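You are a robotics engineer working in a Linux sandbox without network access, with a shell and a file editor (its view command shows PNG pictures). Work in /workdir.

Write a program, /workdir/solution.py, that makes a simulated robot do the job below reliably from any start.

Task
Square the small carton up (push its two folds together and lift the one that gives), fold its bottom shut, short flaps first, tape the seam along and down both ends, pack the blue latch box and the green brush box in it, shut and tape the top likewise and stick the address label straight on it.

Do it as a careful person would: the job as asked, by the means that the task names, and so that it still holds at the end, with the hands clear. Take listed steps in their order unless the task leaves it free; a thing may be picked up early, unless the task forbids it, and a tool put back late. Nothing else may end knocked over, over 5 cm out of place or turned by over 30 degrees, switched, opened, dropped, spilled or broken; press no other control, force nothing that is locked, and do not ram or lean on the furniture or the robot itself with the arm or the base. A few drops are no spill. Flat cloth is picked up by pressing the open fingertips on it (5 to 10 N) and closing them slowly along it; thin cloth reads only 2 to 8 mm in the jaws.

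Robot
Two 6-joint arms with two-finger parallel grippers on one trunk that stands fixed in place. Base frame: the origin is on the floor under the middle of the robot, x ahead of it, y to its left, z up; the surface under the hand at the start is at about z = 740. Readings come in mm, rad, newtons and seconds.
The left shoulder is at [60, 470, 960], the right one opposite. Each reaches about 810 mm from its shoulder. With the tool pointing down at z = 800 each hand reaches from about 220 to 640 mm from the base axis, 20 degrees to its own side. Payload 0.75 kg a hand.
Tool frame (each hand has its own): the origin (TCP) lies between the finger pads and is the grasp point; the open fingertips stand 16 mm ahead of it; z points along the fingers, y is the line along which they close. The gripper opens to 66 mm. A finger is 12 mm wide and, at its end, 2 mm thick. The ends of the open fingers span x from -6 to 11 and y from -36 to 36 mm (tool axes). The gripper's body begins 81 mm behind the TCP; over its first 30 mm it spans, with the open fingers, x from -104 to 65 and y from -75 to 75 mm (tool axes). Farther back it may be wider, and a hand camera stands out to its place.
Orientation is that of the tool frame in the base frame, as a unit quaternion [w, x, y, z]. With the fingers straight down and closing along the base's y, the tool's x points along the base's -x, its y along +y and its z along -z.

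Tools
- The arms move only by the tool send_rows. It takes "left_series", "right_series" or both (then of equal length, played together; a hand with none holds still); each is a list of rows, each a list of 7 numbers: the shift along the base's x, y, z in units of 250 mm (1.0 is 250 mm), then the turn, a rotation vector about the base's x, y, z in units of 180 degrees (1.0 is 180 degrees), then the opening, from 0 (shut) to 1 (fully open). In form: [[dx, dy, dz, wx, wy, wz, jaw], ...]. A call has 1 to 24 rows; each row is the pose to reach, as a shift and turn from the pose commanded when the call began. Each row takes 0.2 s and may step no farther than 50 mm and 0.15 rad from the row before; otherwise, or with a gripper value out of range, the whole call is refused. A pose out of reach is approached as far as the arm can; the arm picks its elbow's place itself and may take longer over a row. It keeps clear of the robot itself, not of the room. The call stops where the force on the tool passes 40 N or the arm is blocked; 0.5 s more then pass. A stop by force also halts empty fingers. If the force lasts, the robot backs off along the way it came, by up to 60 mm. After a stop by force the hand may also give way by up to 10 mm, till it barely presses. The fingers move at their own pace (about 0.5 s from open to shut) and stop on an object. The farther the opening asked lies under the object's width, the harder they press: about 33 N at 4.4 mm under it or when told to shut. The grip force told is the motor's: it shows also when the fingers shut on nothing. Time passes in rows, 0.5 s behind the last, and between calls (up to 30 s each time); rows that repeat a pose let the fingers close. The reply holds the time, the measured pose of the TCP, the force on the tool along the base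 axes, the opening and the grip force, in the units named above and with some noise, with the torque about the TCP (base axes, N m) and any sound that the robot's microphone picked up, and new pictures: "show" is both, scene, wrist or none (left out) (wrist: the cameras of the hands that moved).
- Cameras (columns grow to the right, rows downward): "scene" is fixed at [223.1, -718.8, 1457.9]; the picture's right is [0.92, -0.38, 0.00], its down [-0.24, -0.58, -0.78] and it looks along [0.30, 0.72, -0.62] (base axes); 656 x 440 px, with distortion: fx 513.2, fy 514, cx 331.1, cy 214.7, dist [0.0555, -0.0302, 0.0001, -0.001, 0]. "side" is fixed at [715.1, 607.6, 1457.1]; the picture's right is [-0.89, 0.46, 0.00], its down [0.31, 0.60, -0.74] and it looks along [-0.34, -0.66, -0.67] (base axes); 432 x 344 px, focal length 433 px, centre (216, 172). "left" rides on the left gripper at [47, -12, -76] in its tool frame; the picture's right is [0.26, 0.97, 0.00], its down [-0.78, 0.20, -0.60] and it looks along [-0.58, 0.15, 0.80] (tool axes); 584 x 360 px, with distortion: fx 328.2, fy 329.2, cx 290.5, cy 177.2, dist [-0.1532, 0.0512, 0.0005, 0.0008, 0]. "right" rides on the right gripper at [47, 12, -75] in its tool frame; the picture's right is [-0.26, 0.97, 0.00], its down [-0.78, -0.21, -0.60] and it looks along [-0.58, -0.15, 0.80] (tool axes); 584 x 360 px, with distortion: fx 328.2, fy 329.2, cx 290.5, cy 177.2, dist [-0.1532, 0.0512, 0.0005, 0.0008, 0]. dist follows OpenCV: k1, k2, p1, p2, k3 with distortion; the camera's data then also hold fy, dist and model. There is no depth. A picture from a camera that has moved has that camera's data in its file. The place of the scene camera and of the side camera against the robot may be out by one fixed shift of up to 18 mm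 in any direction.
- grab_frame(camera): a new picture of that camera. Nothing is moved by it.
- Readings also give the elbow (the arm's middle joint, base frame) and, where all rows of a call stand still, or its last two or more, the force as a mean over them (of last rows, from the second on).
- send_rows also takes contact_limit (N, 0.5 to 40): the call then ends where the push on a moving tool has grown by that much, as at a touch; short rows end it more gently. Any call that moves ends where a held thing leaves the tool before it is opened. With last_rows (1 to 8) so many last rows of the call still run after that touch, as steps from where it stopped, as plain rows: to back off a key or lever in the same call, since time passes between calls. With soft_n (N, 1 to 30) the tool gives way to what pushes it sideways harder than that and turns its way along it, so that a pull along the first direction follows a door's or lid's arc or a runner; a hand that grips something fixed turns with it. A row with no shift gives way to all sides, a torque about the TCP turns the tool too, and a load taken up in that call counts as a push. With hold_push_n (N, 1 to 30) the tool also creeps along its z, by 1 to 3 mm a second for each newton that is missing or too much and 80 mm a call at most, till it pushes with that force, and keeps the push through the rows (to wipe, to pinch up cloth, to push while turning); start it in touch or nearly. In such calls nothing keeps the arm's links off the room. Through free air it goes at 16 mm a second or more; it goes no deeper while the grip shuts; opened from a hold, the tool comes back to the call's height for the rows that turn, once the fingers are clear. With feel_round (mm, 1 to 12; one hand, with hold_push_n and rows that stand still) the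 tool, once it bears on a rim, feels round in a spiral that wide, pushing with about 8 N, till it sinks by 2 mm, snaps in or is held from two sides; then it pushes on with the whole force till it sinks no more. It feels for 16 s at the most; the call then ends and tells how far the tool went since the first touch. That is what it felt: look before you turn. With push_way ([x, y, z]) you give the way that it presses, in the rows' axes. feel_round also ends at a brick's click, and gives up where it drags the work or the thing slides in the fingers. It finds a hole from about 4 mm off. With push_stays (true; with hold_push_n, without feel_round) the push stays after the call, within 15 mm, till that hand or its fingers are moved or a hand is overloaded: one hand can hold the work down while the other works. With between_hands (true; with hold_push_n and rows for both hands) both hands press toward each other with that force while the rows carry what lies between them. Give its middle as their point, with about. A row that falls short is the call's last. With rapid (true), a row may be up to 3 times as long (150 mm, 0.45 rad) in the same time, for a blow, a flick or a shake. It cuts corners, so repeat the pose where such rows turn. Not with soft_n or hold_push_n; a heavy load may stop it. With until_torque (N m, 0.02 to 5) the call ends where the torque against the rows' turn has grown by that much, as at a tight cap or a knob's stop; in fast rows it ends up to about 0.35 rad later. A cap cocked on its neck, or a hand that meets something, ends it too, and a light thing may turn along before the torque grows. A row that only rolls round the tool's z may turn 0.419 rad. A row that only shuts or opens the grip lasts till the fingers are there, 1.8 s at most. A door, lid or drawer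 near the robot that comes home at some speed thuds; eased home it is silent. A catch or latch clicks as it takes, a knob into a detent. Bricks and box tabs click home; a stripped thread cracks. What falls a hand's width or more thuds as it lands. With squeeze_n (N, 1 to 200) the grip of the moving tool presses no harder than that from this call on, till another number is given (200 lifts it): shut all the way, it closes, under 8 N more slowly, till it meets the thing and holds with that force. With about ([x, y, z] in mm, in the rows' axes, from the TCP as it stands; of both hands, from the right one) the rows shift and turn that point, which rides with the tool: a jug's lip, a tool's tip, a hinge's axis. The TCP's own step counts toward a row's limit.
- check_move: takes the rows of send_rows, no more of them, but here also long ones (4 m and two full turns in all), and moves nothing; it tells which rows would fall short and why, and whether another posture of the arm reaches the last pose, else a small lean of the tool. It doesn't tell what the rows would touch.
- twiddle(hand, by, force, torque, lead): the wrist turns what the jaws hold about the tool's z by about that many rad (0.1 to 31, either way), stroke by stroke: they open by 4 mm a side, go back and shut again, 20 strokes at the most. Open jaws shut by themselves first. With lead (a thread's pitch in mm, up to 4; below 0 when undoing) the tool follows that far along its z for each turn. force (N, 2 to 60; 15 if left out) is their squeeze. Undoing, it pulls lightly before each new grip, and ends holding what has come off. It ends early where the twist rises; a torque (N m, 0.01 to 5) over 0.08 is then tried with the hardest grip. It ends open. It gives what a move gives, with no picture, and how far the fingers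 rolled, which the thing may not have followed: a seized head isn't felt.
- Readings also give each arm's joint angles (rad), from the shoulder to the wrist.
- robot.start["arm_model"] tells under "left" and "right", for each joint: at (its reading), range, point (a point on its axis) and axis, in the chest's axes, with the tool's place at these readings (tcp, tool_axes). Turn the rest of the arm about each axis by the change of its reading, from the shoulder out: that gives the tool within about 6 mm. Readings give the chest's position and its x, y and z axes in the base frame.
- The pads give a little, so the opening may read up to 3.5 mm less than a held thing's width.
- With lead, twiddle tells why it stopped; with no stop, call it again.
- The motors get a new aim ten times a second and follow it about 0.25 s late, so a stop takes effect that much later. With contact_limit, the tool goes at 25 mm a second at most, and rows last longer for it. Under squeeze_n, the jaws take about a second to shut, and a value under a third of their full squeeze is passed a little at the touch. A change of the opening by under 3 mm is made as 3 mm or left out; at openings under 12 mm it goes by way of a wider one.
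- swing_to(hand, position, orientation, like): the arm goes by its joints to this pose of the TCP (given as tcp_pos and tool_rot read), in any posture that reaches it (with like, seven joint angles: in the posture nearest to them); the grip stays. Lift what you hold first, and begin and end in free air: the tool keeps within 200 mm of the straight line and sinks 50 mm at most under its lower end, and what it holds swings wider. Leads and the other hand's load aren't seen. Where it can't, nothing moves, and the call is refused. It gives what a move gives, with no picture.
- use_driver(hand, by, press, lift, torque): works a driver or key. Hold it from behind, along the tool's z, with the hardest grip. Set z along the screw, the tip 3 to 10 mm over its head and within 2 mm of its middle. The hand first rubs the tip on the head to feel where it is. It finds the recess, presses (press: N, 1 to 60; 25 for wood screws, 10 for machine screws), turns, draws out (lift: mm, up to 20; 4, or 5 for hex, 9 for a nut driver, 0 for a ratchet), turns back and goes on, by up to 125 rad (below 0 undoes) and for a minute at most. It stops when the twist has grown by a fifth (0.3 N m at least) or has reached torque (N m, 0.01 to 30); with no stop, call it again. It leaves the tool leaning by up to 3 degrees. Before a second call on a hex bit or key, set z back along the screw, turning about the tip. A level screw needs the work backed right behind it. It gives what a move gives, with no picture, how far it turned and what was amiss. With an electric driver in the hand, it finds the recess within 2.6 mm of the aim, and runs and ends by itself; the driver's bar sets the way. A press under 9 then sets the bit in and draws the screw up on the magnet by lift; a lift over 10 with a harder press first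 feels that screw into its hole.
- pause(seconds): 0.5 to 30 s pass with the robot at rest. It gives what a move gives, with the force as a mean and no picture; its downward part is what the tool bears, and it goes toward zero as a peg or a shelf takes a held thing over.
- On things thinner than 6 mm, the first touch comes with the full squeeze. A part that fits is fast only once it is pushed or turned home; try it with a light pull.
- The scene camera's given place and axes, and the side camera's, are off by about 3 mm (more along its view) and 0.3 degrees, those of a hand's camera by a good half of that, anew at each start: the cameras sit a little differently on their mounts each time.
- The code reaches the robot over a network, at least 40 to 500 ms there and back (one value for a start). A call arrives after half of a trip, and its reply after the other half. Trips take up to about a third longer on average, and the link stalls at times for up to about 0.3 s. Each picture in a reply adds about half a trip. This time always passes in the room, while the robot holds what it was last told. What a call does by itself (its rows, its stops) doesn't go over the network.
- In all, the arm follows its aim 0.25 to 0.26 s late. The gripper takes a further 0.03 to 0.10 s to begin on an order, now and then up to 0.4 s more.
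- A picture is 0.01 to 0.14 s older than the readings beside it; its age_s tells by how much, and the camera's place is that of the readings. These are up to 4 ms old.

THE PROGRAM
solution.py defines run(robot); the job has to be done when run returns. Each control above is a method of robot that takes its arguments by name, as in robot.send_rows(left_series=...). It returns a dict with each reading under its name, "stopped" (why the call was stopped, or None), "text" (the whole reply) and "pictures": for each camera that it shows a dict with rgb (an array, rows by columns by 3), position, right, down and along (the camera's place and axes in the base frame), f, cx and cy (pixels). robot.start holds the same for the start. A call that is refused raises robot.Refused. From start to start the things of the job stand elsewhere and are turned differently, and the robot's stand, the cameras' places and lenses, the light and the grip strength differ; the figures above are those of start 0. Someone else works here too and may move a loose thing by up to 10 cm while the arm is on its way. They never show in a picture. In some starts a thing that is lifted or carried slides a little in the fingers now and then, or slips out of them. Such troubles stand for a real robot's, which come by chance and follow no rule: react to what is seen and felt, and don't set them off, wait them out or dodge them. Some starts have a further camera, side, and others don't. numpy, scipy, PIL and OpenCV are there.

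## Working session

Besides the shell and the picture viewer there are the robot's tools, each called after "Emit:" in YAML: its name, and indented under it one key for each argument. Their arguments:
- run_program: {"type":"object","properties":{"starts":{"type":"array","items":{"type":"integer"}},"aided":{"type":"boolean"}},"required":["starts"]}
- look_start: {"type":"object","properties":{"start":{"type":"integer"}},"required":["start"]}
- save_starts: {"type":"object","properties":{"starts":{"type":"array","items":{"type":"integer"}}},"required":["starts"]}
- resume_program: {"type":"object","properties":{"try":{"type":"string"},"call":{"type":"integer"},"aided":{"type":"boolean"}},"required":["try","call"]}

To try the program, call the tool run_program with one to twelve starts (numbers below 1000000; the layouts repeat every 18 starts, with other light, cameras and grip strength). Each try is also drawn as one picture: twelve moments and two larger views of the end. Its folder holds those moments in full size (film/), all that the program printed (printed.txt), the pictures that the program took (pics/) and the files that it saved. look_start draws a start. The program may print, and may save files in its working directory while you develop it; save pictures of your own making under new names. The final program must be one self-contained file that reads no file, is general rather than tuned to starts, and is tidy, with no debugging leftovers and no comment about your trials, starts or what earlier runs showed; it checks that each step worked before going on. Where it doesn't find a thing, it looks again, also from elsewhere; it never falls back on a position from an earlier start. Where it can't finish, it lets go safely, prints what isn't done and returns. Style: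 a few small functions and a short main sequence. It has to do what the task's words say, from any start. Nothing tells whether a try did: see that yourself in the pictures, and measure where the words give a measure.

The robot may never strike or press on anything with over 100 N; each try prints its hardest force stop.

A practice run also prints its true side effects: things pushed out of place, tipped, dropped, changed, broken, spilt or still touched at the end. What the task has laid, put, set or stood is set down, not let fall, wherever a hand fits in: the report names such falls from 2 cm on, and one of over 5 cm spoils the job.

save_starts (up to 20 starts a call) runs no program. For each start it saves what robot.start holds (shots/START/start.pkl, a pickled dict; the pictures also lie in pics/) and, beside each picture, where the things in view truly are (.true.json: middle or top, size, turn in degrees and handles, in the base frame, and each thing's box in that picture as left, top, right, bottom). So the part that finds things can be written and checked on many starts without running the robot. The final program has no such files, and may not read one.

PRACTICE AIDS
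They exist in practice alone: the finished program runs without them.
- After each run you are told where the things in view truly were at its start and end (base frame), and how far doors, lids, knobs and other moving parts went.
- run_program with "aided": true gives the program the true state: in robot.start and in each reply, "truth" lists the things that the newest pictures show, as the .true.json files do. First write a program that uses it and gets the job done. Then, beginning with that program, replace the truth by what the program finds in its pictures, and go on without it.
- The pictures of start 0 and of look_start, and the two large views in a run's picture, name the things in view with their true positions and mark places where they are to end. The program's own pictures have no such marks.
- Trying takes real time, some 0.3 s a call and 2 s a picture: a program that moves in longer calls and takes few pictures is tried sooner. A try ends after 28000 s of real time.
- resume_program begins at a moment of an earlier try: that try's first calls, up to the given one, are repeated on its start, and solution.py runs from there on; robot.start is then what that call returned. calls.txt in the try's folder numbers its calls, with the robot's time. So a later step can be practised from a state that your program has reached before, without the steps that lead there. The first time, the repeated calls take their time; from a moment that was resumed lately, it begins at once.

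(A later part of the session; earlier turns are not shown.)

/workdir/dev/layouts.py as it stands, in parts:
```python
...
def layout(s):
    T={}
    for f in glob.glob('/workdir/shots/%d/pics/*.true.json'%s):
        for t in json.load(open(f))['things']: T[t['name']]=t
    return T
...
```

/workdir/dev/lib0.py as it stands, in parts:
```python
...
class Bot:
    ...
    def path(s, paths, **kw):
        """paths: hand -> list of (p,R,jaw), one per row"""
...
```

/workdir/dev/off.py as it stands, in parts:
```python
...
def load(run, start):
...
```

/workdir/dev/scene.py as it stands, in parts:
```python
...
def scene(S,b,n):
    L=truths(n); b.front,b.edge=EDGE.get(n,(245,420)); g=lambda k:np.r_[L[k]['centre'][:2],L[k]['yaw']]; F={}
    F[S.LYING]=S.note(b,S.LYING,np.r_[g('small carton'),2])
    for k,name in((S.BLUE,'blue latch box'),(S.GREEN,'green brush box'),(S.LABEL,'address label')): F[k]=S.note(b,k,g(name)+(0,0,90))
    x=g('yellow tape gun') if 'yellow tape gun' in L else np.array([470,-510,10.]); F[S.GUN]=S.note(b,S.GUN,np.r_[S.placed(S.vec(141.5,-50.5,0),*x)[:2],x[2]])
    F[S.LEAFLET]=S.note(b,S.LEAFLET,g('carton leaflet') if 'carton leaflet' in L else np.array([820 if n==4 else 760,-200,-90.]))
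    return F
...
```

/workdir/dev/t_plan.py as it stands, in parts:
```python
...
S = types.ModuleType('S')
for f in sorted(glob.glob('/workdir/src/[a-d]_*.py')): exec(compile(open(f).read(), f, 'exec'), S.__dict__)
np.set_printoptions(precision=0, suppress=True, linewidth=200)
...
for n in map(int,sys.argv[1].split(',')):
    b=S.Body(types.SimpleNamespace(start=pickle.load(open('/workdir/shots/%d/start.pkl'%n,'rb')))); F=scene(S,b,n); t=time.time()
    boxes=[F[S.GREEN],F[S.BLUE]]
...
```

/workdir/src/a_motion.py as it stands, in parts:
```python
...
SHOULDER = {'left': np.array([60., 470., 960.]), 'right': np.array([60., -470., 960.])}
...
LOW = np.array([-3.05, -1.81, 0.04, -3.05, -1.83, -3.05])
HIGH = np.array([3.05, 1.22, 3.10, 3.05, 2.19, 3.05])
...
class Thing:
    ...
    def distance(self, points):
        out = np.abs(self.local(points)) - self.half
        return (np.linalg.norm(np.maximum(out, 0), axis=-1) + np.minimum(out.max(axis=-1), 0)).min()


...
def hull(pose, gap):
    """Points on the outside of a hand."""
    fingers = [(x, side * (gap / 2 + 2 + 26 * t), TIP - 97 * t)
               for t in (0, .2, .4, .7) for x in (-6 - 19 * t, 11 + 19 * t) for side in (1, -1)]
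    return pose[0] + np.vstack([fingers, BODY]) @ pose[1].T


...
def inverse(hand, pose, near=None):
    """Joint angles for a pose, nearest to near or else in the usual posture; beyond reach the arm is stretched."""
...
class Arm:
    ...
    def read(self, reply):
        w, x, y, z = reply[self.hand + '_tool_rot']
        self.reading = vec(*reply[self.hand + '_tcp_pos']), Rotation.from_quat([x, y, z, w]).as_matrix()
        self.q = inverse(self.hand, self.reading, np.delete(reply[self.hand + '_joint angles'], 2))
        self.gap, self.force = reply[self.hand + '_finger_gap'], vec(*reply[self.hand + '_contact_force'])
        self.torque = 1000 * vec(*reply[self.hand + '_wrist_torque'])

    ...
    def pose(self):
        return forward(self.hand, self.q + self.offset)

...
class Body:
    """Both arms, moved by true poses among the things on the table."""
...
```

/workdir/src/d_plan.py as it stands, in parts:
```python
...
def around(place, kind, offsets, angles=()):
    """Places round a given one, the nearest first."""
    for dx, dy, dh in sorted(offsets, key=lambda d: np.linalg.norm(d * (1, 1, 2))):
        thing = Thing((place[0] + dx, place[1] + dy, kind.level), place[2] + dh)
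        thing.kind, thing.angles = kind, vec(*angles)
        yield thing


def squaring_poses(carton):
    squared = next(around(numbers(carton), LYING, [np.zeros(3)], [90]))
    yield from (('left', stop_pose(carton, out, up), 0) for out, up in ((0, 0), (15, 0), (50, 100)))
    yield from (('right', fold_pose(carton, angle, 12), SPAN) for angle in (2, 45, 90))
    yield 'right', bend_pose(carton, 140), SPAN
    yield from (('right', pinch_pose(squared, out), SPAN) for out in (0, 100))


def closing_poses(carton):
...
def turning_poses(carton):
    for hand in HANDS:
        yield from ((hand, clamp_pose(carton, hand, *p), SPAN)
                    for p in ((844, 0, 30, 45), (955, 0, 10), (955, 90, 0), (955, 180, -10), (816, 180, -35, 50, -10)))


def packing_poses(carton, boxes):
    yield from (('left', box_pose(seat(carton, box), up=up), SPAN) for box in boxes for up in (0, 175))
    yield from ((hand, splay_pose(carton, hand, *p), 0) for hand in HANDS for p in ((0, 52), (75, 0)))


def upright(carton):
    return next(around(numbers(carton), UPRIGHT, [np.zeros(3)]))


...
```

View /workdir/tmp/a.png

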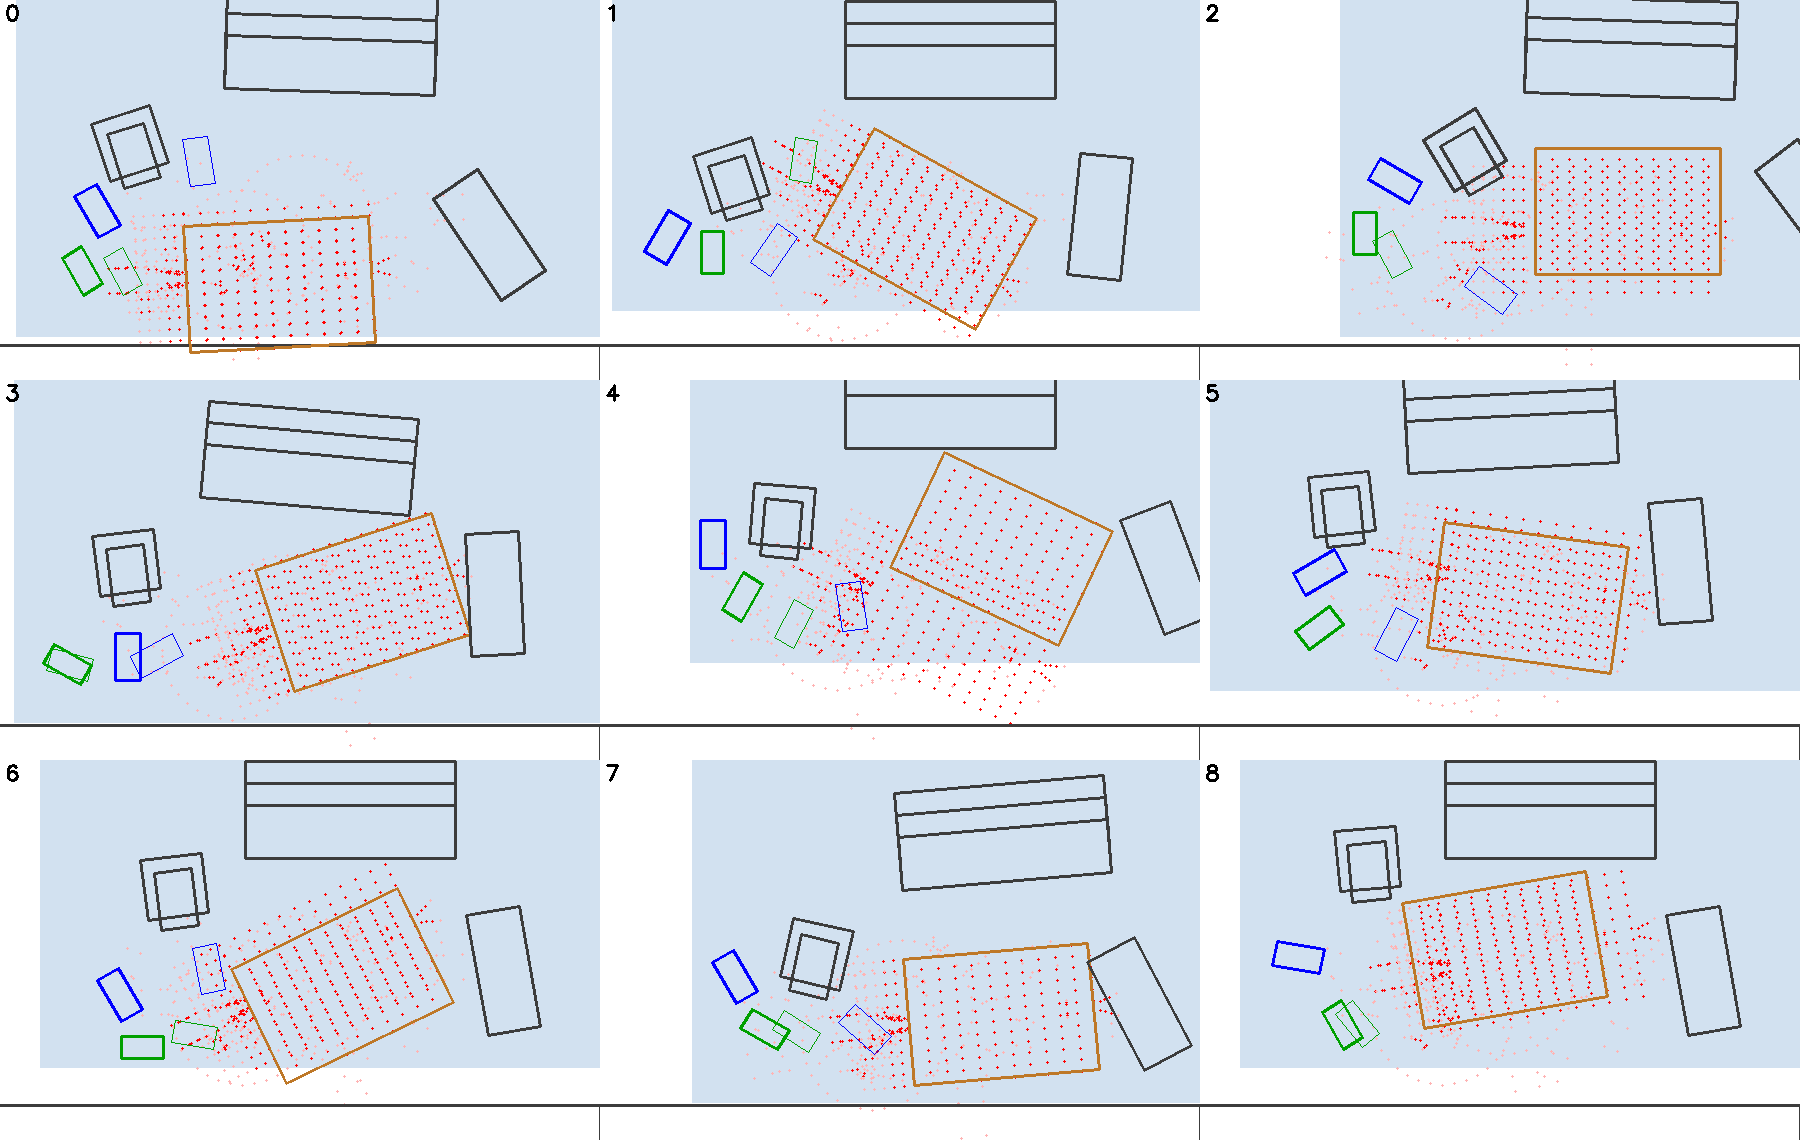

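View /workdir/start0/pics/000_scene.png

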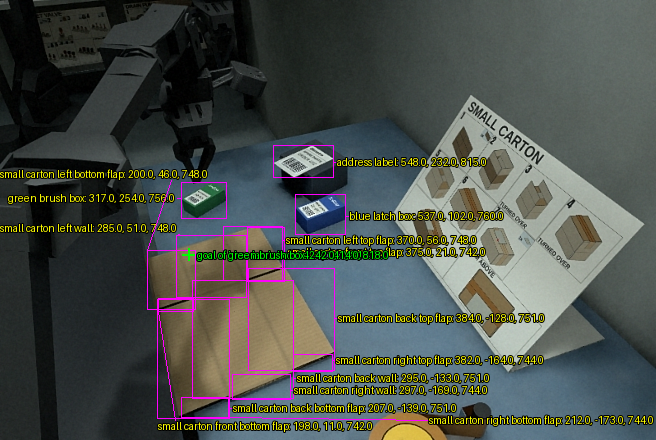

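```bash
cd /workdir && cat dev/layouts.py dev/off.py dev/t_find.py dev/t_cal.py dev/mont.py dev/crop.py; python3 dev/layouts.py; ls runs; ls runs/044_start13 runs/044_start13/pics | head -80
```

```text
import json,glob,numpy as np,cv2,pickle
def layout(s):
    T={}
    for f in glob.glob('/workdir/shots/%d/pics/*.true.json'%s):
        for t in json.load(open(f))['things']: T[t['name']]=t
    return T
if __name__=='__main__':
    ims=[]
    for s in range(18):
        T=layout(s); im=np.full((330,460,3),255,np.uint8); k=0.36
        px=lambda x,y:(int(200-y*k),int(325-x*k))
        def rect(c,sz,yaw,col,off=(0,0)):
            a=np.radians(yaw); R=np.array([[np.cos(a),-np.sin(a)],[np.sin(a),np.cos(a)]])
            P=[np.array(c[:2])+R@(np.array([i*sz[0]/2,j*sz[1]/2])+off) for i,j in((1,1),(1,-1),(-1,-1),(-1,1))]
            cv2.polylines(im,[np.array([px(*p) for p in P])],True,col,2)
        for y in(470,-470): cv2.circle(im,px(60,y),5,(0,0,0),-1); cv2.circle(im,px(60,y),int(600*k),(200,200,200),1)
        cv2.line(im,px(170,600),px(170,-800),(120,120,120),1); cv2.line(im,px(0,0),px(900,0),(220,220,220),1)
        o='%2d'%s
        for n,col in(('small carton',(40,120,190)),('blue latch box',(255,0,0)),('green brush box',(0,160,0)),('label feeder',(0,0,0)),('yellow tape gun',(0,200,230)),('carton leaflet',(150,0,150))):
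            if n not in T: o+=' | %s -'%n[:5]; continue
            t=T[n]; o+=' | %s %d %d %d'%(n[:5],*t['centre'][:2],t['yaw'])
            if n=='small carton': rect(t['centre'],(370,254),t['yaw'],col,(75,0))
            else: rect(t['centre'],t['size'],t['yaw'],col)
        cv2.putText(im,str(s),(5,20),0,0.7,(0,0,0),2); ims.append(im); print(o)
    cv2.imwrite('/workdir/tmp/a.png',cv2.resize(np.vstack([np.hstack(ims[i:i+6]) for i in(0,6,12)]),None,fx=.72,fy=.72,interpolation=cv2.INTER_AREA))
"""offline loading of views"""
import sys, glob, pickle, json, types, time
import numpy as np, cv2
S = types.ModuleType('S')
for f in sorted(glob.glob('/workdir/src/[ab]_*.py')): exec(compile(open(f).read(), f, 'exec'), S.__dict__)
np.set_printoptions(precision=1, suppress=True, linewidth=200)
def calls(d):
    f = open(d + '/calls.pkl', 'rb'); out = []
    try:
        while 1: out.append(pickle.load(f))
    except EOFError: return out
def load(run, start):
    d = '/workdir/runs/%03d_start%d' % (run, start); C = calls(d); st = C[0][2]
    arms = {h: S.Arm(h, st) for h in S.HANDS}; views = []; truth = {}
    files = {h: [f for f in sorted(glob.glob(d + '/pics/*_%s.png' % h))] for h in S.HANDS}
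    pos = {f: json.load(open(f[:-4] + '.json'))['position'] for h in files for f in files[h]}
    tags = {int(l.split()[0]): l.split()[1] for l in open(d + '/log.txt') if l.split() and l.split()[0].isdigit()}
    for i, (n, k, r, _) in enumerate(C):
        truth.update({t['name']: t for t in r.get('truth', [])})
        if 'left_tcp_pos' in r:
            for a in arms.values(): a.read(r)
        if n == 'grab_frame' and k['camera'] in S.HANDS:
            h = k['camera']; p = dict(r['pictures'][h]); f = [f for f in files[h] if np.allclose(pos[f], p['position'], atol=.11)][0]; files[h].remove(f)
            p['rgb'] = cv2.imread(f)[:, :, ::-1]; v = S.View(arms[h], p); v.tag, v.file, v.picture, v.n, v.truth = tags.get(i, ''), f, p, i, dict(truth); views.append(v)
    return arms, views, truth
PAL = dict(table=(150, 110, 70), grey=(70, 70, 70), tan=(110, 160, 200), blue=(255, 0, 0), green=(0, 200, 0), yellow=(0, 255, 255), orange=(0, 120, 255), white=(255, 255, 255))
def classes(v):
    im = np.uint8(v.rgb[:, :, ::-1] * .96).copy()
    for n, c in PAL.items(): im[v.shows[n]] = c
    return im
def tile(ims, cols, scale, out='/workdir/tmp/a.png'):
    ims = list(ims); ims += [np.zeros_like(ims[0])] * (-len(ims) % cols)
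    cv2.imwrite(out, cv2.resize(np.vstack([np.hstack(ims[i:i + cols]) for i in range(0, len(ims), cols)]), None, fx=scale, fy=scale, interpolation=cv2.INTER_AREA if scale < 1 else cv2.INTER_CUBIC))
def overlay(v, *solids, gamma=.7):
    im = np.uint8(255 * (v.rgb[:, :, ::-1] / 264) ** gamma).copy()
    for s in solids: cv2.drawContours(im, cv2.findContours(v.draw(s), cv2.RETR_LIST, cv2.CHAIN_APPROX_NONE)[0], -1, (0, 0, 255), 1)
    return im
import sys; sys.path.insert(0,'/workdir/dev')
from t_cal import *
K={'blue latch box':('blue/table','blue white/table',S.plain(95,50,740,780),(230,700,-200,450),range(0,180,15),90,'blue'),
 'green brush box':('green/table','green white/table',S.plain(85,45,740,772),(230,700,-200,450),range(0,180,15),90,'green'),
 'address label':('white/table grey tan',)*2+(S.plain(114,76,815,815.2),(380,720,-150,350),range(-60,61,12),90,'address'),
 'yellow tape gun':('yellow orange/table','yellow orange tan/table',S.tape_gun,(450,850,-850,-380),range(-30,55,7),0,'yellow'),
 'carton leaflet':('white/table grey',)*2+(S.leaflet,(660,920,-480,50),range(-115,-64,7),0,'survey')}
ims=[]
for s in map(int,sys.argv[1].split(',')):
    arms,V,T=load(44,s); T={**layout(s),**T}; t=T['small carton']; tr=np.r_[t['centre'][:2],t['yaw']]; x=pickle.load(open('/workdir/tmp/edges%d.pkl'%s,'rb'))[1]
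    for a,p in zip(arms.values(),x[3:27].reshape(2,2,6)): a.offset,a.askew=p
    for v in V: v.aim()
    U=[v for v in V if v.tag=='survey']; o='%2d %s %s'%(s,S.table_edges(U),S.table_edges([v for v in V if v.tag in('survey','calib')]))
    for n,(c1,c2,sh,r,hs,dy,tag) in K.items():
        st=20 if 'leaf' in n else 10
        g=S.hunt(U,c1,sh(),np.arange(r[0],r[1],st),np.arange(r[2],r[3],st),list(hs)); shape=lambda x:S.placed(sh(),*x)
        g1=S.fit(U,c2,shape,g,np.array([15,15,10.]),(20,10,5)); W=[v for v in V if v.tag==tag] or U; g2=S.fit(W,c2,shape,g1,np.array([15,15,10.]),(12,6,4))
        e=''
        if n in T:
            c=S.placed(S.placed(np.r_[T[n]['centre'][:2],0]-np.r_[tr[:2],0],0,0,0),x[0],x[1],x[2]-tr[2]); hd=T[n]['yaw']+dy+x[2]-tr[2]
            if 'gun' in n: c=S.placed(S.vec(141.5,-50.5,0),c[0],c[1],hd)
            e=np.r_[S.placed(np.r_[g2[:2]-c[:2],0],0,0,-hd)[:2],(g2[2]-hd+90)%180-90]
        o+='\n    %-8s hunt %s survey %s close-truth %s  %.2f %d | %.2f %d'%(n[:8],g-g2,g1-g2,e,*S.agreement(U,c2,shape(g1)),*S.agreement(W,c2,shape(g2)))
        ims.append(overlay(W[1 if len(W)>1 else 0],shape(g2)))
    print(o)
tile(ims[:20],5,.55,'/workdir/tmp/%s.png'%sys.argv[2])
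import sys; sys.path.insert(0,'/workdir/dev')
from off import *
from layouts import layout
FLAT=S.lying(2)
def calib(arms,V,x0,mount=True,own=0,reaches=(50,30,15,8,5),fixed=False):
    A=list(arms.values())
    per=np.r_[np.radians([1,1,1,2.5,2.5,2.5]),np.r_[[1.2]*3,np.radians([.17]*3)]*(1 if mount else 1e-3)]
    spread=np.r_[[.3,.3,.3] if fixed else [40,40,10],per,per,np.tile(np.radians([own]*3),len(V) if own else 0)]
    guess=np.r_[x0,np.zeros(len(spread)-3)]
    if own or fixed: guess[3:27]=np.r_[A[0].offset,A[0].askew,A[1].offset,A[1].askew]
    def shape(x):
        for a,p in zip(A,x[3:27].reshape(2,2,6)): a.offset,a.askew=p
        for i,v in enumerate(V):
            v.askew=np.r_[0,0,0,x[27+3*i:30+3*i]] if own else np.zeros(6); v.aim()
        return S.placed(FLAT,*x[:3])
    x=S.fit(V,'tan/table',shape,guess,spread,reaches); so=shape(x)
    r=[v.misfit(so,v.edges(so,v.evidence('tan/table'),8)) for v in V]
    return x,r,so
if __name__=='__main__':
  out={}
  for s in map(int,sys.argv[1].split(',')):
    arms,V,T=load(44,s); t=T['small carton']; t0=time.time()
    sc=0; x0=S.hunt([v for v in V[:2]],'tan/table',FLAT,np.arange(240,620,15),np.arange(-350,100,15),np.arange(-130,-45,7)); t1=time.time()
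    x,r,so=calib(arms,V,x0); tr=np.r_[t['centre'][:2],t['yaw']]
    print(s,'hunt',x0-tr,round(sc,2),'fit',x[:3]-tr,'L',np.degrees(arms['left'].offset),'R',np.degrees(arms['right'].offset),'%.0f %.0f s'%(t1-t0,time.time()-t1))
    print('    ',' '.join('%d:%.1f'%(len(e),np.sqrt((e**2).mean())) for e in r if len(e)))
    if len(sys.argv)>2: tile([overlay(v,so) for v in V],6,.45)
import sys, cv2, numpy as np
def mont(files, out, cols=3, scale=1.0, gamma=1.0):
    ims=[cv2.imread(f) if isinstance(f,str) else f for f in files]
    H=max(i.shape[0] for i in ims); W=max(i.shape[1] for i in ims)
    rows=(len(ims)+cols-1)//cols
    M=np.zeros((rows*H,cols*W,3),np.uint8)
    for k,i in enumerate(ims):
        i=(255*(i/255.)**gamma).astype(np.uint8)
        if isinstance(files[k],str):
            cv2.putText(i,'/'.join(files[k].split('/')[-3:]).replace('pics/',''),(3,12),0,0.4,(0,255,255),1)
        M[k//cols*H:k//cols*H+i.shape[0],k%cols*W:k%cols*W+i.shape[1]]=i
    M=cv2.resize(M,None,fx=scale,fy=scale,interpolation=cv2.INTER_CUBIC if scale>1 else cv2.INTER_AREA)
    cv2.imwrite(out,M)
if __name__=='__main__':
    mont(sys.argv[5:],sys.argv[1],int(sys.argv[2]),float(sys.argv[3]),float(sys.argv[4]))
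# crop.py out scale cx,cy,cz half files...   (crop round a base-frame point)
import sys, json, cv2, numpy as np
out, sc, P, half = sys.argv[1], float(sys.argv[2]), np.array([float(x) for x in sys.argv[3].split(',')]), float(sys.argv[4]); T=[]
for f in sys.argv[5:]:
    c=json.load(open(f[:-4]+'.json')); c=c.get('camera',c) if isinstance(c.get('camera'),dict) else c
    d=P-np.array(c['position']); z=d@np.array(c['along']); fx=c.get('f',c.get('fx'))
    u=c['cx']+fx*(d@np.array(c['right']))/z; v=c['cy']+fx*(d@np.array(c['down']))/z; h=fx*half/z
    n=int(sc); k=n/(2*h); M=np.array([[k,0,n/2-k*u],[0,k,n/2-k*v]])
    im=cv2.warpAffine(cv2.imread(f),M,(n,n),flags=cv2.INTER_CUBIC); im=(255*(im/255.)**0.7).astype(np.uint8)
    cv2.putText(im,f.split('/')[-1],(3,12),0,0.4,(0,255,255),1); T.append(im)
cols=min(len(T),max(1,1400//int(sc)))
while len(T)%cols: T.append(0*T[0])
cv2.imwrite(out,np.vstack([np.hstack(T[i:i+cols]) for i in range(0,len(T),cols)]))
 0 | small 287 16 -87 | blue  537 102 -81 | green 317 254 -62 | label - | yello - | carto -
 1 | small 438 -84 -119 | blue  360 152 55 | green 539 93 82 | label 509 237 -72 | yello - | carto -
 2 | small 437 -281 -90 | blue  279 -82 -36 | green 351 115 119 | label 559 -30 -59 | yello - | carto -
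 3 | small 392 -154 -72 | blue  308 186 28 | green 290 360 -15 | label 495 246 -83 | yello - | carto 703 -119 -95
 4 | small 553 -235 -115 | blue  407 -3 99 | green 372 112 62 | label 588 135 -95 | yello - | carto -
 5 | small 435 -81 -98 | blue  351 107 63 | green 364 261 37 | label - | yello - | carto -
 6 | small 375 -117 -64 | blue  442 82 -79 | green 310 111 170 | label 607 150 -83 | yello - | carto -
 7 | small 344 -228 -85 | blue  321 -30 138 | green 317 107 147 | label 472 67 -103 | yello 404 -572 28 | carto -
 8 | small 467 -36 -80 | blue  465 303 170 | green 332 185 129 | label 662 165 -85 | yello - | carto -
 9 | small - | blue  340 -35 -87 | green 430 59 145 | label 603 126 -65 | yello - | carto -
10 | small 513 -249 -102 | blue  389 -13 -90 | green 334 149 -67 | label 558 37 -120 | yello 584 -654 -11 | carto 767 -304 -105
11 | small 425 -144 -80 | blue  419 52 96 | green 424 195 -162 | label 629 215 -104 | yello - | carto -
12 | small 417 -164 -89 | blue  308 44 72 | green 350 192 -92 | label - | yello - | carto -
13 | small 445 -55 -90 | blue  562 100 -76 | green 321 248 -106 | label 576 220 -90 | yello - | carto -
14 | small 407 -192 -63 | blue  315 27 -166 | green 440 23 -16 | label - | yello 520 -548 21 | carto -
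15 | small 445 -55 -90 | blue  333 174 91 | green 441 223 -109 | label 576 220 -90 | yello - | carto -
16 | small 359 -152 -93 | blue  374 44 -78 | green 449 236 169 | label 572 130 -80 | yello 506 -504 11 | carto -
17 | small 400 -125 -77 | blue  422 107 121 | green 515 225 -126 | label 654 64 -127 | yello - | carto -
002_start13
003_start13
004_start13
005_start13
006_start13
007_start13
008_start13
009_start13
009_start15
010_start13
011_start13
012_start13
013_start13
014_start13
015_start13
016_start13
017_start13
018_start13
019_start13
020_start13
021_start13
022_start13
023_start13
024_start13
025_start13
026_start13
027_start13
028_start13
029_start13
030_start13
031_start13
032_start13
033_start13
034_start13
035_start13
036_start13
037_start13
038_start13
039_start13
040_start13
041_start13
042_start13
043_start4
044_start0
044_start1
044_start10
044_start13
044_start14
044_start17
044_start2
044_start3
044_start4
044_start5
044_start7
044_start9
runs/044_start13:
calls.pkl
calls.txt
film
film.png
log.txt
pics
printed.txt
solution.py

runs/044_start13/pics:
000_left.json
000_left.png
000_right.json
000_right.png
000_scene.json
000_scene.png
000_side.json
000_side.png
004_right.json
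004_right.png
006_right.json
006_right.png
010_left.json
010_left.png
013_left.json
013_left.png
016_left.json
016_left.png
018_left.json
018_left.png
022_left.json
022_left.png
026_left.json
026_left.png
029_left.json
029_left.png
036_left.json
036_left.png
039_left.json
039_left.png
041_left.json
041_left.png
044_left.json
044_left.png
046_left.json
046_left.png
050_right.json
050_right.png
053_right.json
053_right.png
055_right.json
055_right.png
060_right.json
060_right.png
062_right.json
062_right.png
068_right.json
068_right.png
071_right.json
071_right.png
073_right.json
073_right.png
```

```bash
cd /workdir && cat > dev/t_lim.py <<'E'
import sys, glob, types, pickle, time; sys.path.insert(0,'/workdir/dev')
import numpy as np, cv2
S = types.ModuleType('S')
for f in sorted(glob.glob('/workdir/src/[a-d]_*.py')): exec(compile(open(f).read(), f, 'exec'), S.__dict__)
np.set_printoptions(precision=0, suppress=True, linewidth=200)
from scene import scene, draw
def why(b,hand,pose,gap,ign):
    q=S.inverse(hand,pose); reach=np.linalg.norm(pose[0]-S.HAND*pose[1][:,2]-S.SHOULDER[hand]); P=S.hull(pose,gap)
    T={'far':603-reach,'near':reach-230,'sing':150*(q[4]-.12),'table':P[16:,2].min()-730}
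    for j in range(6): T['q%d'%(j+1)]=150*min(q[j]-S.LOW[j],S.HIGH[j]-q[j])
    T.update({k:t.distance(P) for k,t in b.things.items() if k not in ign})
    k=min(T,key=T.get); return k,T[k]
def report(b,name,poses,ign,lim=16):
    print('  ',name,' '.join('%d%s:%s%.0f'%(i,h[0],*why(b,h,p,g,ign)) for i,(h,p,g) in enumerate(poses) if why(b,h,p,g,ign)[1]<lim))
if __name__=='__main__':
  for n in map(int,sys.argv[1].split(',')):
    b=S.Body(types.SimpleNamespace(start=pickle.load(open('/workdir/shots/%d/start.pkl'%n,'rb')))); F=scene(S,b,n)
    boxes=[F[S.GREEN],F[S.BLUE]]; print(n)
    for w in ((368,-65,137),(390,-85,137)):
        W=next(S.around(w,S.INVERTED,[np.zeros(3)])); ign=S.LOOSE+(S.GUN.name,)
        report(b,'close',S.closing_poses(W),ign); report(b,'close2',S.closing_poses(S.upright(W)),ign); report(b,'turn',S.turning_poses(W),ign)
    P=next(S.around((350,-10,137),S.UPRIGHT,[np.zeros(3)])); report(b,'pack',S.packing_poses(P,boxes),ign)
    report(b,'square',S.squaring_poses(F[S.LYING]),S.LOOSE)
E
python3 dev/t_lim.py 13,7,4,2
```

```text
13
   close 9r:near-24 10r:far15 22r:far5
   close2 1l:feeder14 9r:near-17
   turn 
   close 9r:near-12 10r:far7
   close2 1l:feeder13 9r:near-6
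   turn 
   pack 3l:far-3 5l:label9 7r:near0
   square 1l:feeder5 6r:far-8 8r:plinth6
7
   close 9r:near-24 10r:far15 22r:far5
   close2 1l:feeder14 9r:near-17
   turn 4l:label6
   close 9r:near-12 10r:far7
   close2 1l:feeder-0 9r:near-6 20r:leaflet 212
   turn 4l:label0
   pack 3l:far-3 7r:near0
   square 3r:tape gun-6 7r:near1 8r:plinth-10
4
   close 9r:near-24 10r:far15 22r:far5
   close2 1l:label5 9r:near-17
   turn 
   close 9r:near-12 10r:far7
   close2 1l:label1 9r:near-6
   turn 
   pack 3l:far-3 7r:near0
   square 0l:far-165 1l:far-162 2l:far-154 6r:far10
2
   close 9r:near-24 10r:far15 22r:far5
   close2 9r:near-17
   turn 
   close 9r:near-12 10r:far7
   close2 9r:near-6
   turn 
   pack 3l:far-3 7r:near0
   square 0l:q2-28 1l:q2-28 2l:far14 7r:near3 8r:near-29
```

```bash
cd /workdir && grep -h "STOP" runs/*/log.txt | sed 's/^ *#[0-9]* //' | sed 's/[0-9.]\+/N/g' | sort | uniq -c | sort -rn | head -20; grep -h "heard" runs/*/log.txt | sed 's/^ *#[0-9]* //' | sort | uniq -c | sort -rn | head -20; cat runs/016_start13/log.txt runs/017_start13/log.txt | cut -c1-150; python3 - <<'E'
import sys; sys.path.insert(0,'/workdir/dev')
from layouts import layout
for n in range(18):
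    L=layout(n); print(n,[(k[13:],L[k].get('now')) for k in L if 'wall' in k], L.get('small carton',{}).get('size'), L.get('blue latch box',{}).get('size'), L.get('green brush box',{}).get('size'))
E
```

```text
      8 STOP stopped in row N (left hand): the force on the tool passed its limit at N N (the readings are from after the 
      5 STOP stopped in row N (left hand): the force on the tool passed its limit at N N (the readings are from after the
      4 STOP stopped in row N (right hand): the held thing left the tool; the commanded pose is now the measured one
      4 STOP stopped in row N (right hand): the force on the tool passed its limit at N N (the readings are from after the
      3 STOP stopped in row N (right hand): the force on the tool passed its limit at N N (the readings are from after th
      3 STOP stopped in row N (left hand): the held thing left the tool; the commanded pose is now the measured one
      1 STOP stopped in row N (right hand): the arm was blocked; the commanded pose is now the measured one
     15 heard: rip
      3 heard: snap
      3 heard: rip, rip
      2 heard: thud
#5 trim 9s L(445 70 760) e(0 0 0) F(0 0 0) g0 R(446 -300 768) e(-1 0 0) F(-4 -1 0) g66 w2 b[0 ? 0 0] t[0 ? 0 0] C(445 -55 742) y-90 t0
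#6 down 12s L(445 69 739) e(0 -1 3) F(-4 4 6) g0 R(448 -299 745) e(1 1 4) F(-6 -3 8) g66 w2 b[0 ? 0 0] t[0 ? 0 0] C(445 -55 742) y-90 t0
z0 736.1471952779854
#9 at 8.6 17s L(445 56 740) e(0 0 2) F(-1 1 2) g0 R(448 -287 753) e(-1 0 -4) F(0 0 -2) g66 w2 b[0 ? 0 0] t[0 ? 0 0] C(445 -55 742) y-90 t0
#10 in 10.5 19s L(447 58 740) e(2 2 2) F(-1 4 2) g0 R(449 -281 755) e(0 -6 -2) F(-4 -6 0) g66 w2 b[0 ? 0 0] t[0 ? -0 0] C(446 -52 742) y-90 t0
#11 in 9.2 21s L(451 58 740) e(12 14 2) F(-2 17 9) g0 R(453 -280 753) e(4 -22 -4) F(-6 -18 0) g66 w2 b[0 ? 0 0] t[0 ? 0 0] C(450 -52 742) y-90 t0
#12 lift 24s L(451 58 740) e(12 14 2) F(-2 16 8) g0 R(453 -277 777) e(4 -22 -10) F(-2 -16 0) g66 w11.3 b[0 ? 0 0] t[0 ? 0 0] C(450 -52 742) y-90 t0
#13 30 27s L(450 59 739) e(6 5 2) F(0 6 2) g0 R(455 -265 813) e(2 -9 -7) F(3 -7 1) g66 w25.6 b[0 ? 0 0] t[0 ? 0 0] C(450 -51 742) y-89 t0
#14 60 30s L(450 59 739) e(6 5 1) F(1 6 3) g0 R(457 -210 877) e(4 -5 -1) F(-4 -5 -1) g66 w58.2 b[0 ? 0 0] t[0 ? 0 0] C(450 -52 742) y-89 t0
== mark w60 call 15
#16 90 34s L(450 59 739) e(6 5 1) F(1 6 2) g0 R(457 -134 899) e(4 -3 1) F(-4 -6 3) g66 w89.8 b[0 -0 0 0] t[0 -0 0.1 0] C(451 -53 743) y-88 t0
== mark w90 call 19
#20 back 39s L(450 58 740) e(5 4 2) F(1 3 1) g0 R(455 -190 890) e(2 1 -8) F(3 2 -1) g66 w66.9 b[0 -0 0.1 0] t[0 -0 0.2 0] C(449 -53 743) y-89 t1
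#22 back 42s L(446 54 740) e(2 0 2) F(0 1 2) g0 R(455 -228 923) e(3 2 -5) F(-1 0 -1) g66 w36.9 b[0 -0 0.1 0] t[0 -0 0.2 0] C(448 -56 742) y-89 t0
#26 wait 49s L(446 54 740) e(2 0 2) F(-1 1 1) g0 R(455 -229 925) e(3 1 -3) F(0 0 -1) g66 w36.9 b[0 -0 0.1 0] t[0 -0 0.1 0] C(448 -56 742) y-89 t0
#19 start 35s L(450 59 739) e(6 5 1) F(0 5 2) g0 R(457 -133 899) e(4 -3 1) F(-4 -6 2) g66 w89.8 b[0 -0 0 0] t[0 -0 0.1 0] C(451 -53 743) y-88 t0
#20 press 38s L(450 59 739) e(6 5 1) F(2 3 3) g0 R(460 -133 896) e(2 1 6) F(-8 -8 3) g65 w89.3 b[0 -0 0 0] t[0 -0 0.2 0] C(453 -53 742) y-88 t0
#21 left away 42s L(386 250 955) e(6 0 5) F(4 -3 2) g0 R(460 -133 896) e(2 1 6) F(-8 -6 2) g65 w89.3 b[0 -0 0 0] t[0 -0 0.2 0] C(453 -53 742) y-88 t0
== mark held90 call 21
#22 105 44s L(386 250 955) e(6 0 5) F(5 -2 1) g0 R(458 -92 891) e(0 4 6) F(-11 -9 2) g66 w105 b[0 -0 0 0] t[0.1 -0 0.2 0] C(453 -53 742) y-88 t0
#23 120 47s L(385 250 955) e(6 0 5) F(2 -1 -1) g0 R(456 -55 874) e(-2 3 4) F(-11 -11 1) g66 w121 b[0 -0 0 0] t[0.6 -0 0.2 0] C(453 -55 742) y-88 t0
#24 135 49s L(385 250 955) e(6 0 5) F(1 0 0) g0 R(456 -36 852) e(4 -2 8) F(-7 -9 5) g65 w135 b[0 -0 0 0] t[0.8 -0 0.2 0] C(453 -65 742) y-89 t0
#26 b120 53s L(385 250 955) e(6 0 5) F(2 0 0) g0 R(456 -58 867) e(-1 1 -15) F(6 7 0) g66 w127 b[0 -0 0 0] t[0.8 -0 0.2 0] C(450 -70 742) y-89 t0
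#27 b105 56s L(385 250 955) e(6 0 5) F(1 0 0) g0 R(458 -95 888) e(0 1 -13) F(6 7 2) g66 w110 b[0 -0 0 0] t[0.8 -0 0.2 0] C(450 -70 742) y-89 t0
#28 b90 59s L(385 250 955) e(6 0 5) F(1 0 0) g0 R(458 -134 897) e(1 1 -13) F(1 2 -2) g66 w86.6 b[0 -0 0 0] t[0.8 -0 0.2 0] C(450 -70 742) y-89 t0
#31 up 61s L(385 250 955) e(6 0 5) F(1 -1 0) g0 R(459 -132 938) e(2 2 -12) F(10 9 3) g66 w86.6 b[0 -0 0 0] t[0.8 -0 0.2 0] C(450 -70 742) y-89 t0
== mark set call 31
0 [('left wall', 2.0), ('back wall', 178.0), ('right wall', 2.0)] [220.0, 101.0, 4.0] [50.0, 95.0, 40.0] [45.0, 85.0, 32.0]
1 [('left wall', 2.0), ('back wall', 178.0), ('right wall', 2.0)] [220.0, 101.0, 4.0] [50.0, 95.0, 40.0] [45.0, 85.0, 32.0]
2 [('back wall', 178.0), ('left wall', 2.0), ('right wall', 2.0)] [220.0, 101.0, 4.0] [50.0, 95.0, 40.0] [45.0, 85.0, 32.0]
3 [('left wall', 2.0), ('back wall', 178.0)] [220.0, 101.0, 4.0] [50.0, 95.0, 40.0] [45.0, 85.0, 32.0]
4 [('back wall', 178.0), ('left wall', 2.0), ('right wall', 2.0)] [220.0, 101.0, 4.0] [50.0, 95.0, 40.0] [45.0, 85.0, 32.0]
5 [('left wall', 2.0), ('back wall', 178.0), ('right wall', 2.0)] [220.0, 101.0, 4.0] [50.0, 95.0, 40.0] [45.0, 85.0, 32.0]
6 [('left wall', 2.0), ('back wall', 178.0)] [220.0, 101.0, 4.0] [50.0, 95.0, 40.0] [45.0, 85.0, 32.0]
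7 [('back wall', 178.0), ('right wall', 2.0), ('left wall', 2.0)] [220.0, 101.0, 4.0] [50.0, 95.0, 40.0] [45.0, 85.0, 32.0]
8 [('back wall', 178.0), ('left wall', 2.0), ('right wall', 2.0)] [220.0, 101.0, 4.0] [50.0, 95.0, 40.0] [45.0, 85.0, 32.0]
9 [('back wall', 178.0), ('right wall', 2.0), ('left wall', 2.0)] None [50.0, 95.0, 40.0] [45.0, 85.0, 32.0]
10 [('back wall', 178.0), ('left wall', 2.0)] [220.0, 101.0, 4.0] [50.0, 95.0, 40.0] [45.0, 85.0, 32.0]
11 [('left wall', 2.0), ('back wall', 178.0), ('right wall', 2.0)] [220.0, 101.0, 4.0] [50.0, 95.0, 40.0] [45.0, 85.0, 32.0]
12 [('left wall', 2.0), ('back wall', 178.0), ('right wall', 2.0)] [220.0, 101.0, 4.0] [50.0, 95.0, 40.0] [45.0, 85.0, 32.0]
13 [('left wall', 2.0), ('back wall', 178.0)] [220.0, 101.0, 4.0] [50.0, 95.0, 40.0] [45.0, 85.0, 32.0]
14 [('back wall', 178.0), ('right wall', 2.0), ('left wall', 2.0)] [220.0, 101.0, 4.0] [50.0, 95.0, 40.0] [45.0, 85.0, 32.0]
15 [('left wall', 2.0), ('back wall', 178.0), ('right wall', 2.0)] [220.0, 101.0, 4.0] [50.0, 95.0, 40.0] [45.0, 85.0, 32.0]
16 [('back wall', 178.0), ('left wall', 2.0)] [220.0, 101.0, 4.0] [50.0, 95.0, 40.0] [45.0, 85.0, 32.0]
17 [('left wall', 2.0), ('back wall', 178.0), ('right wall', 2.0)] [220.0, 101.0, 4.0] [50.0, 95.0, 40.0] [45.0, 85.0, 32.0]
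```

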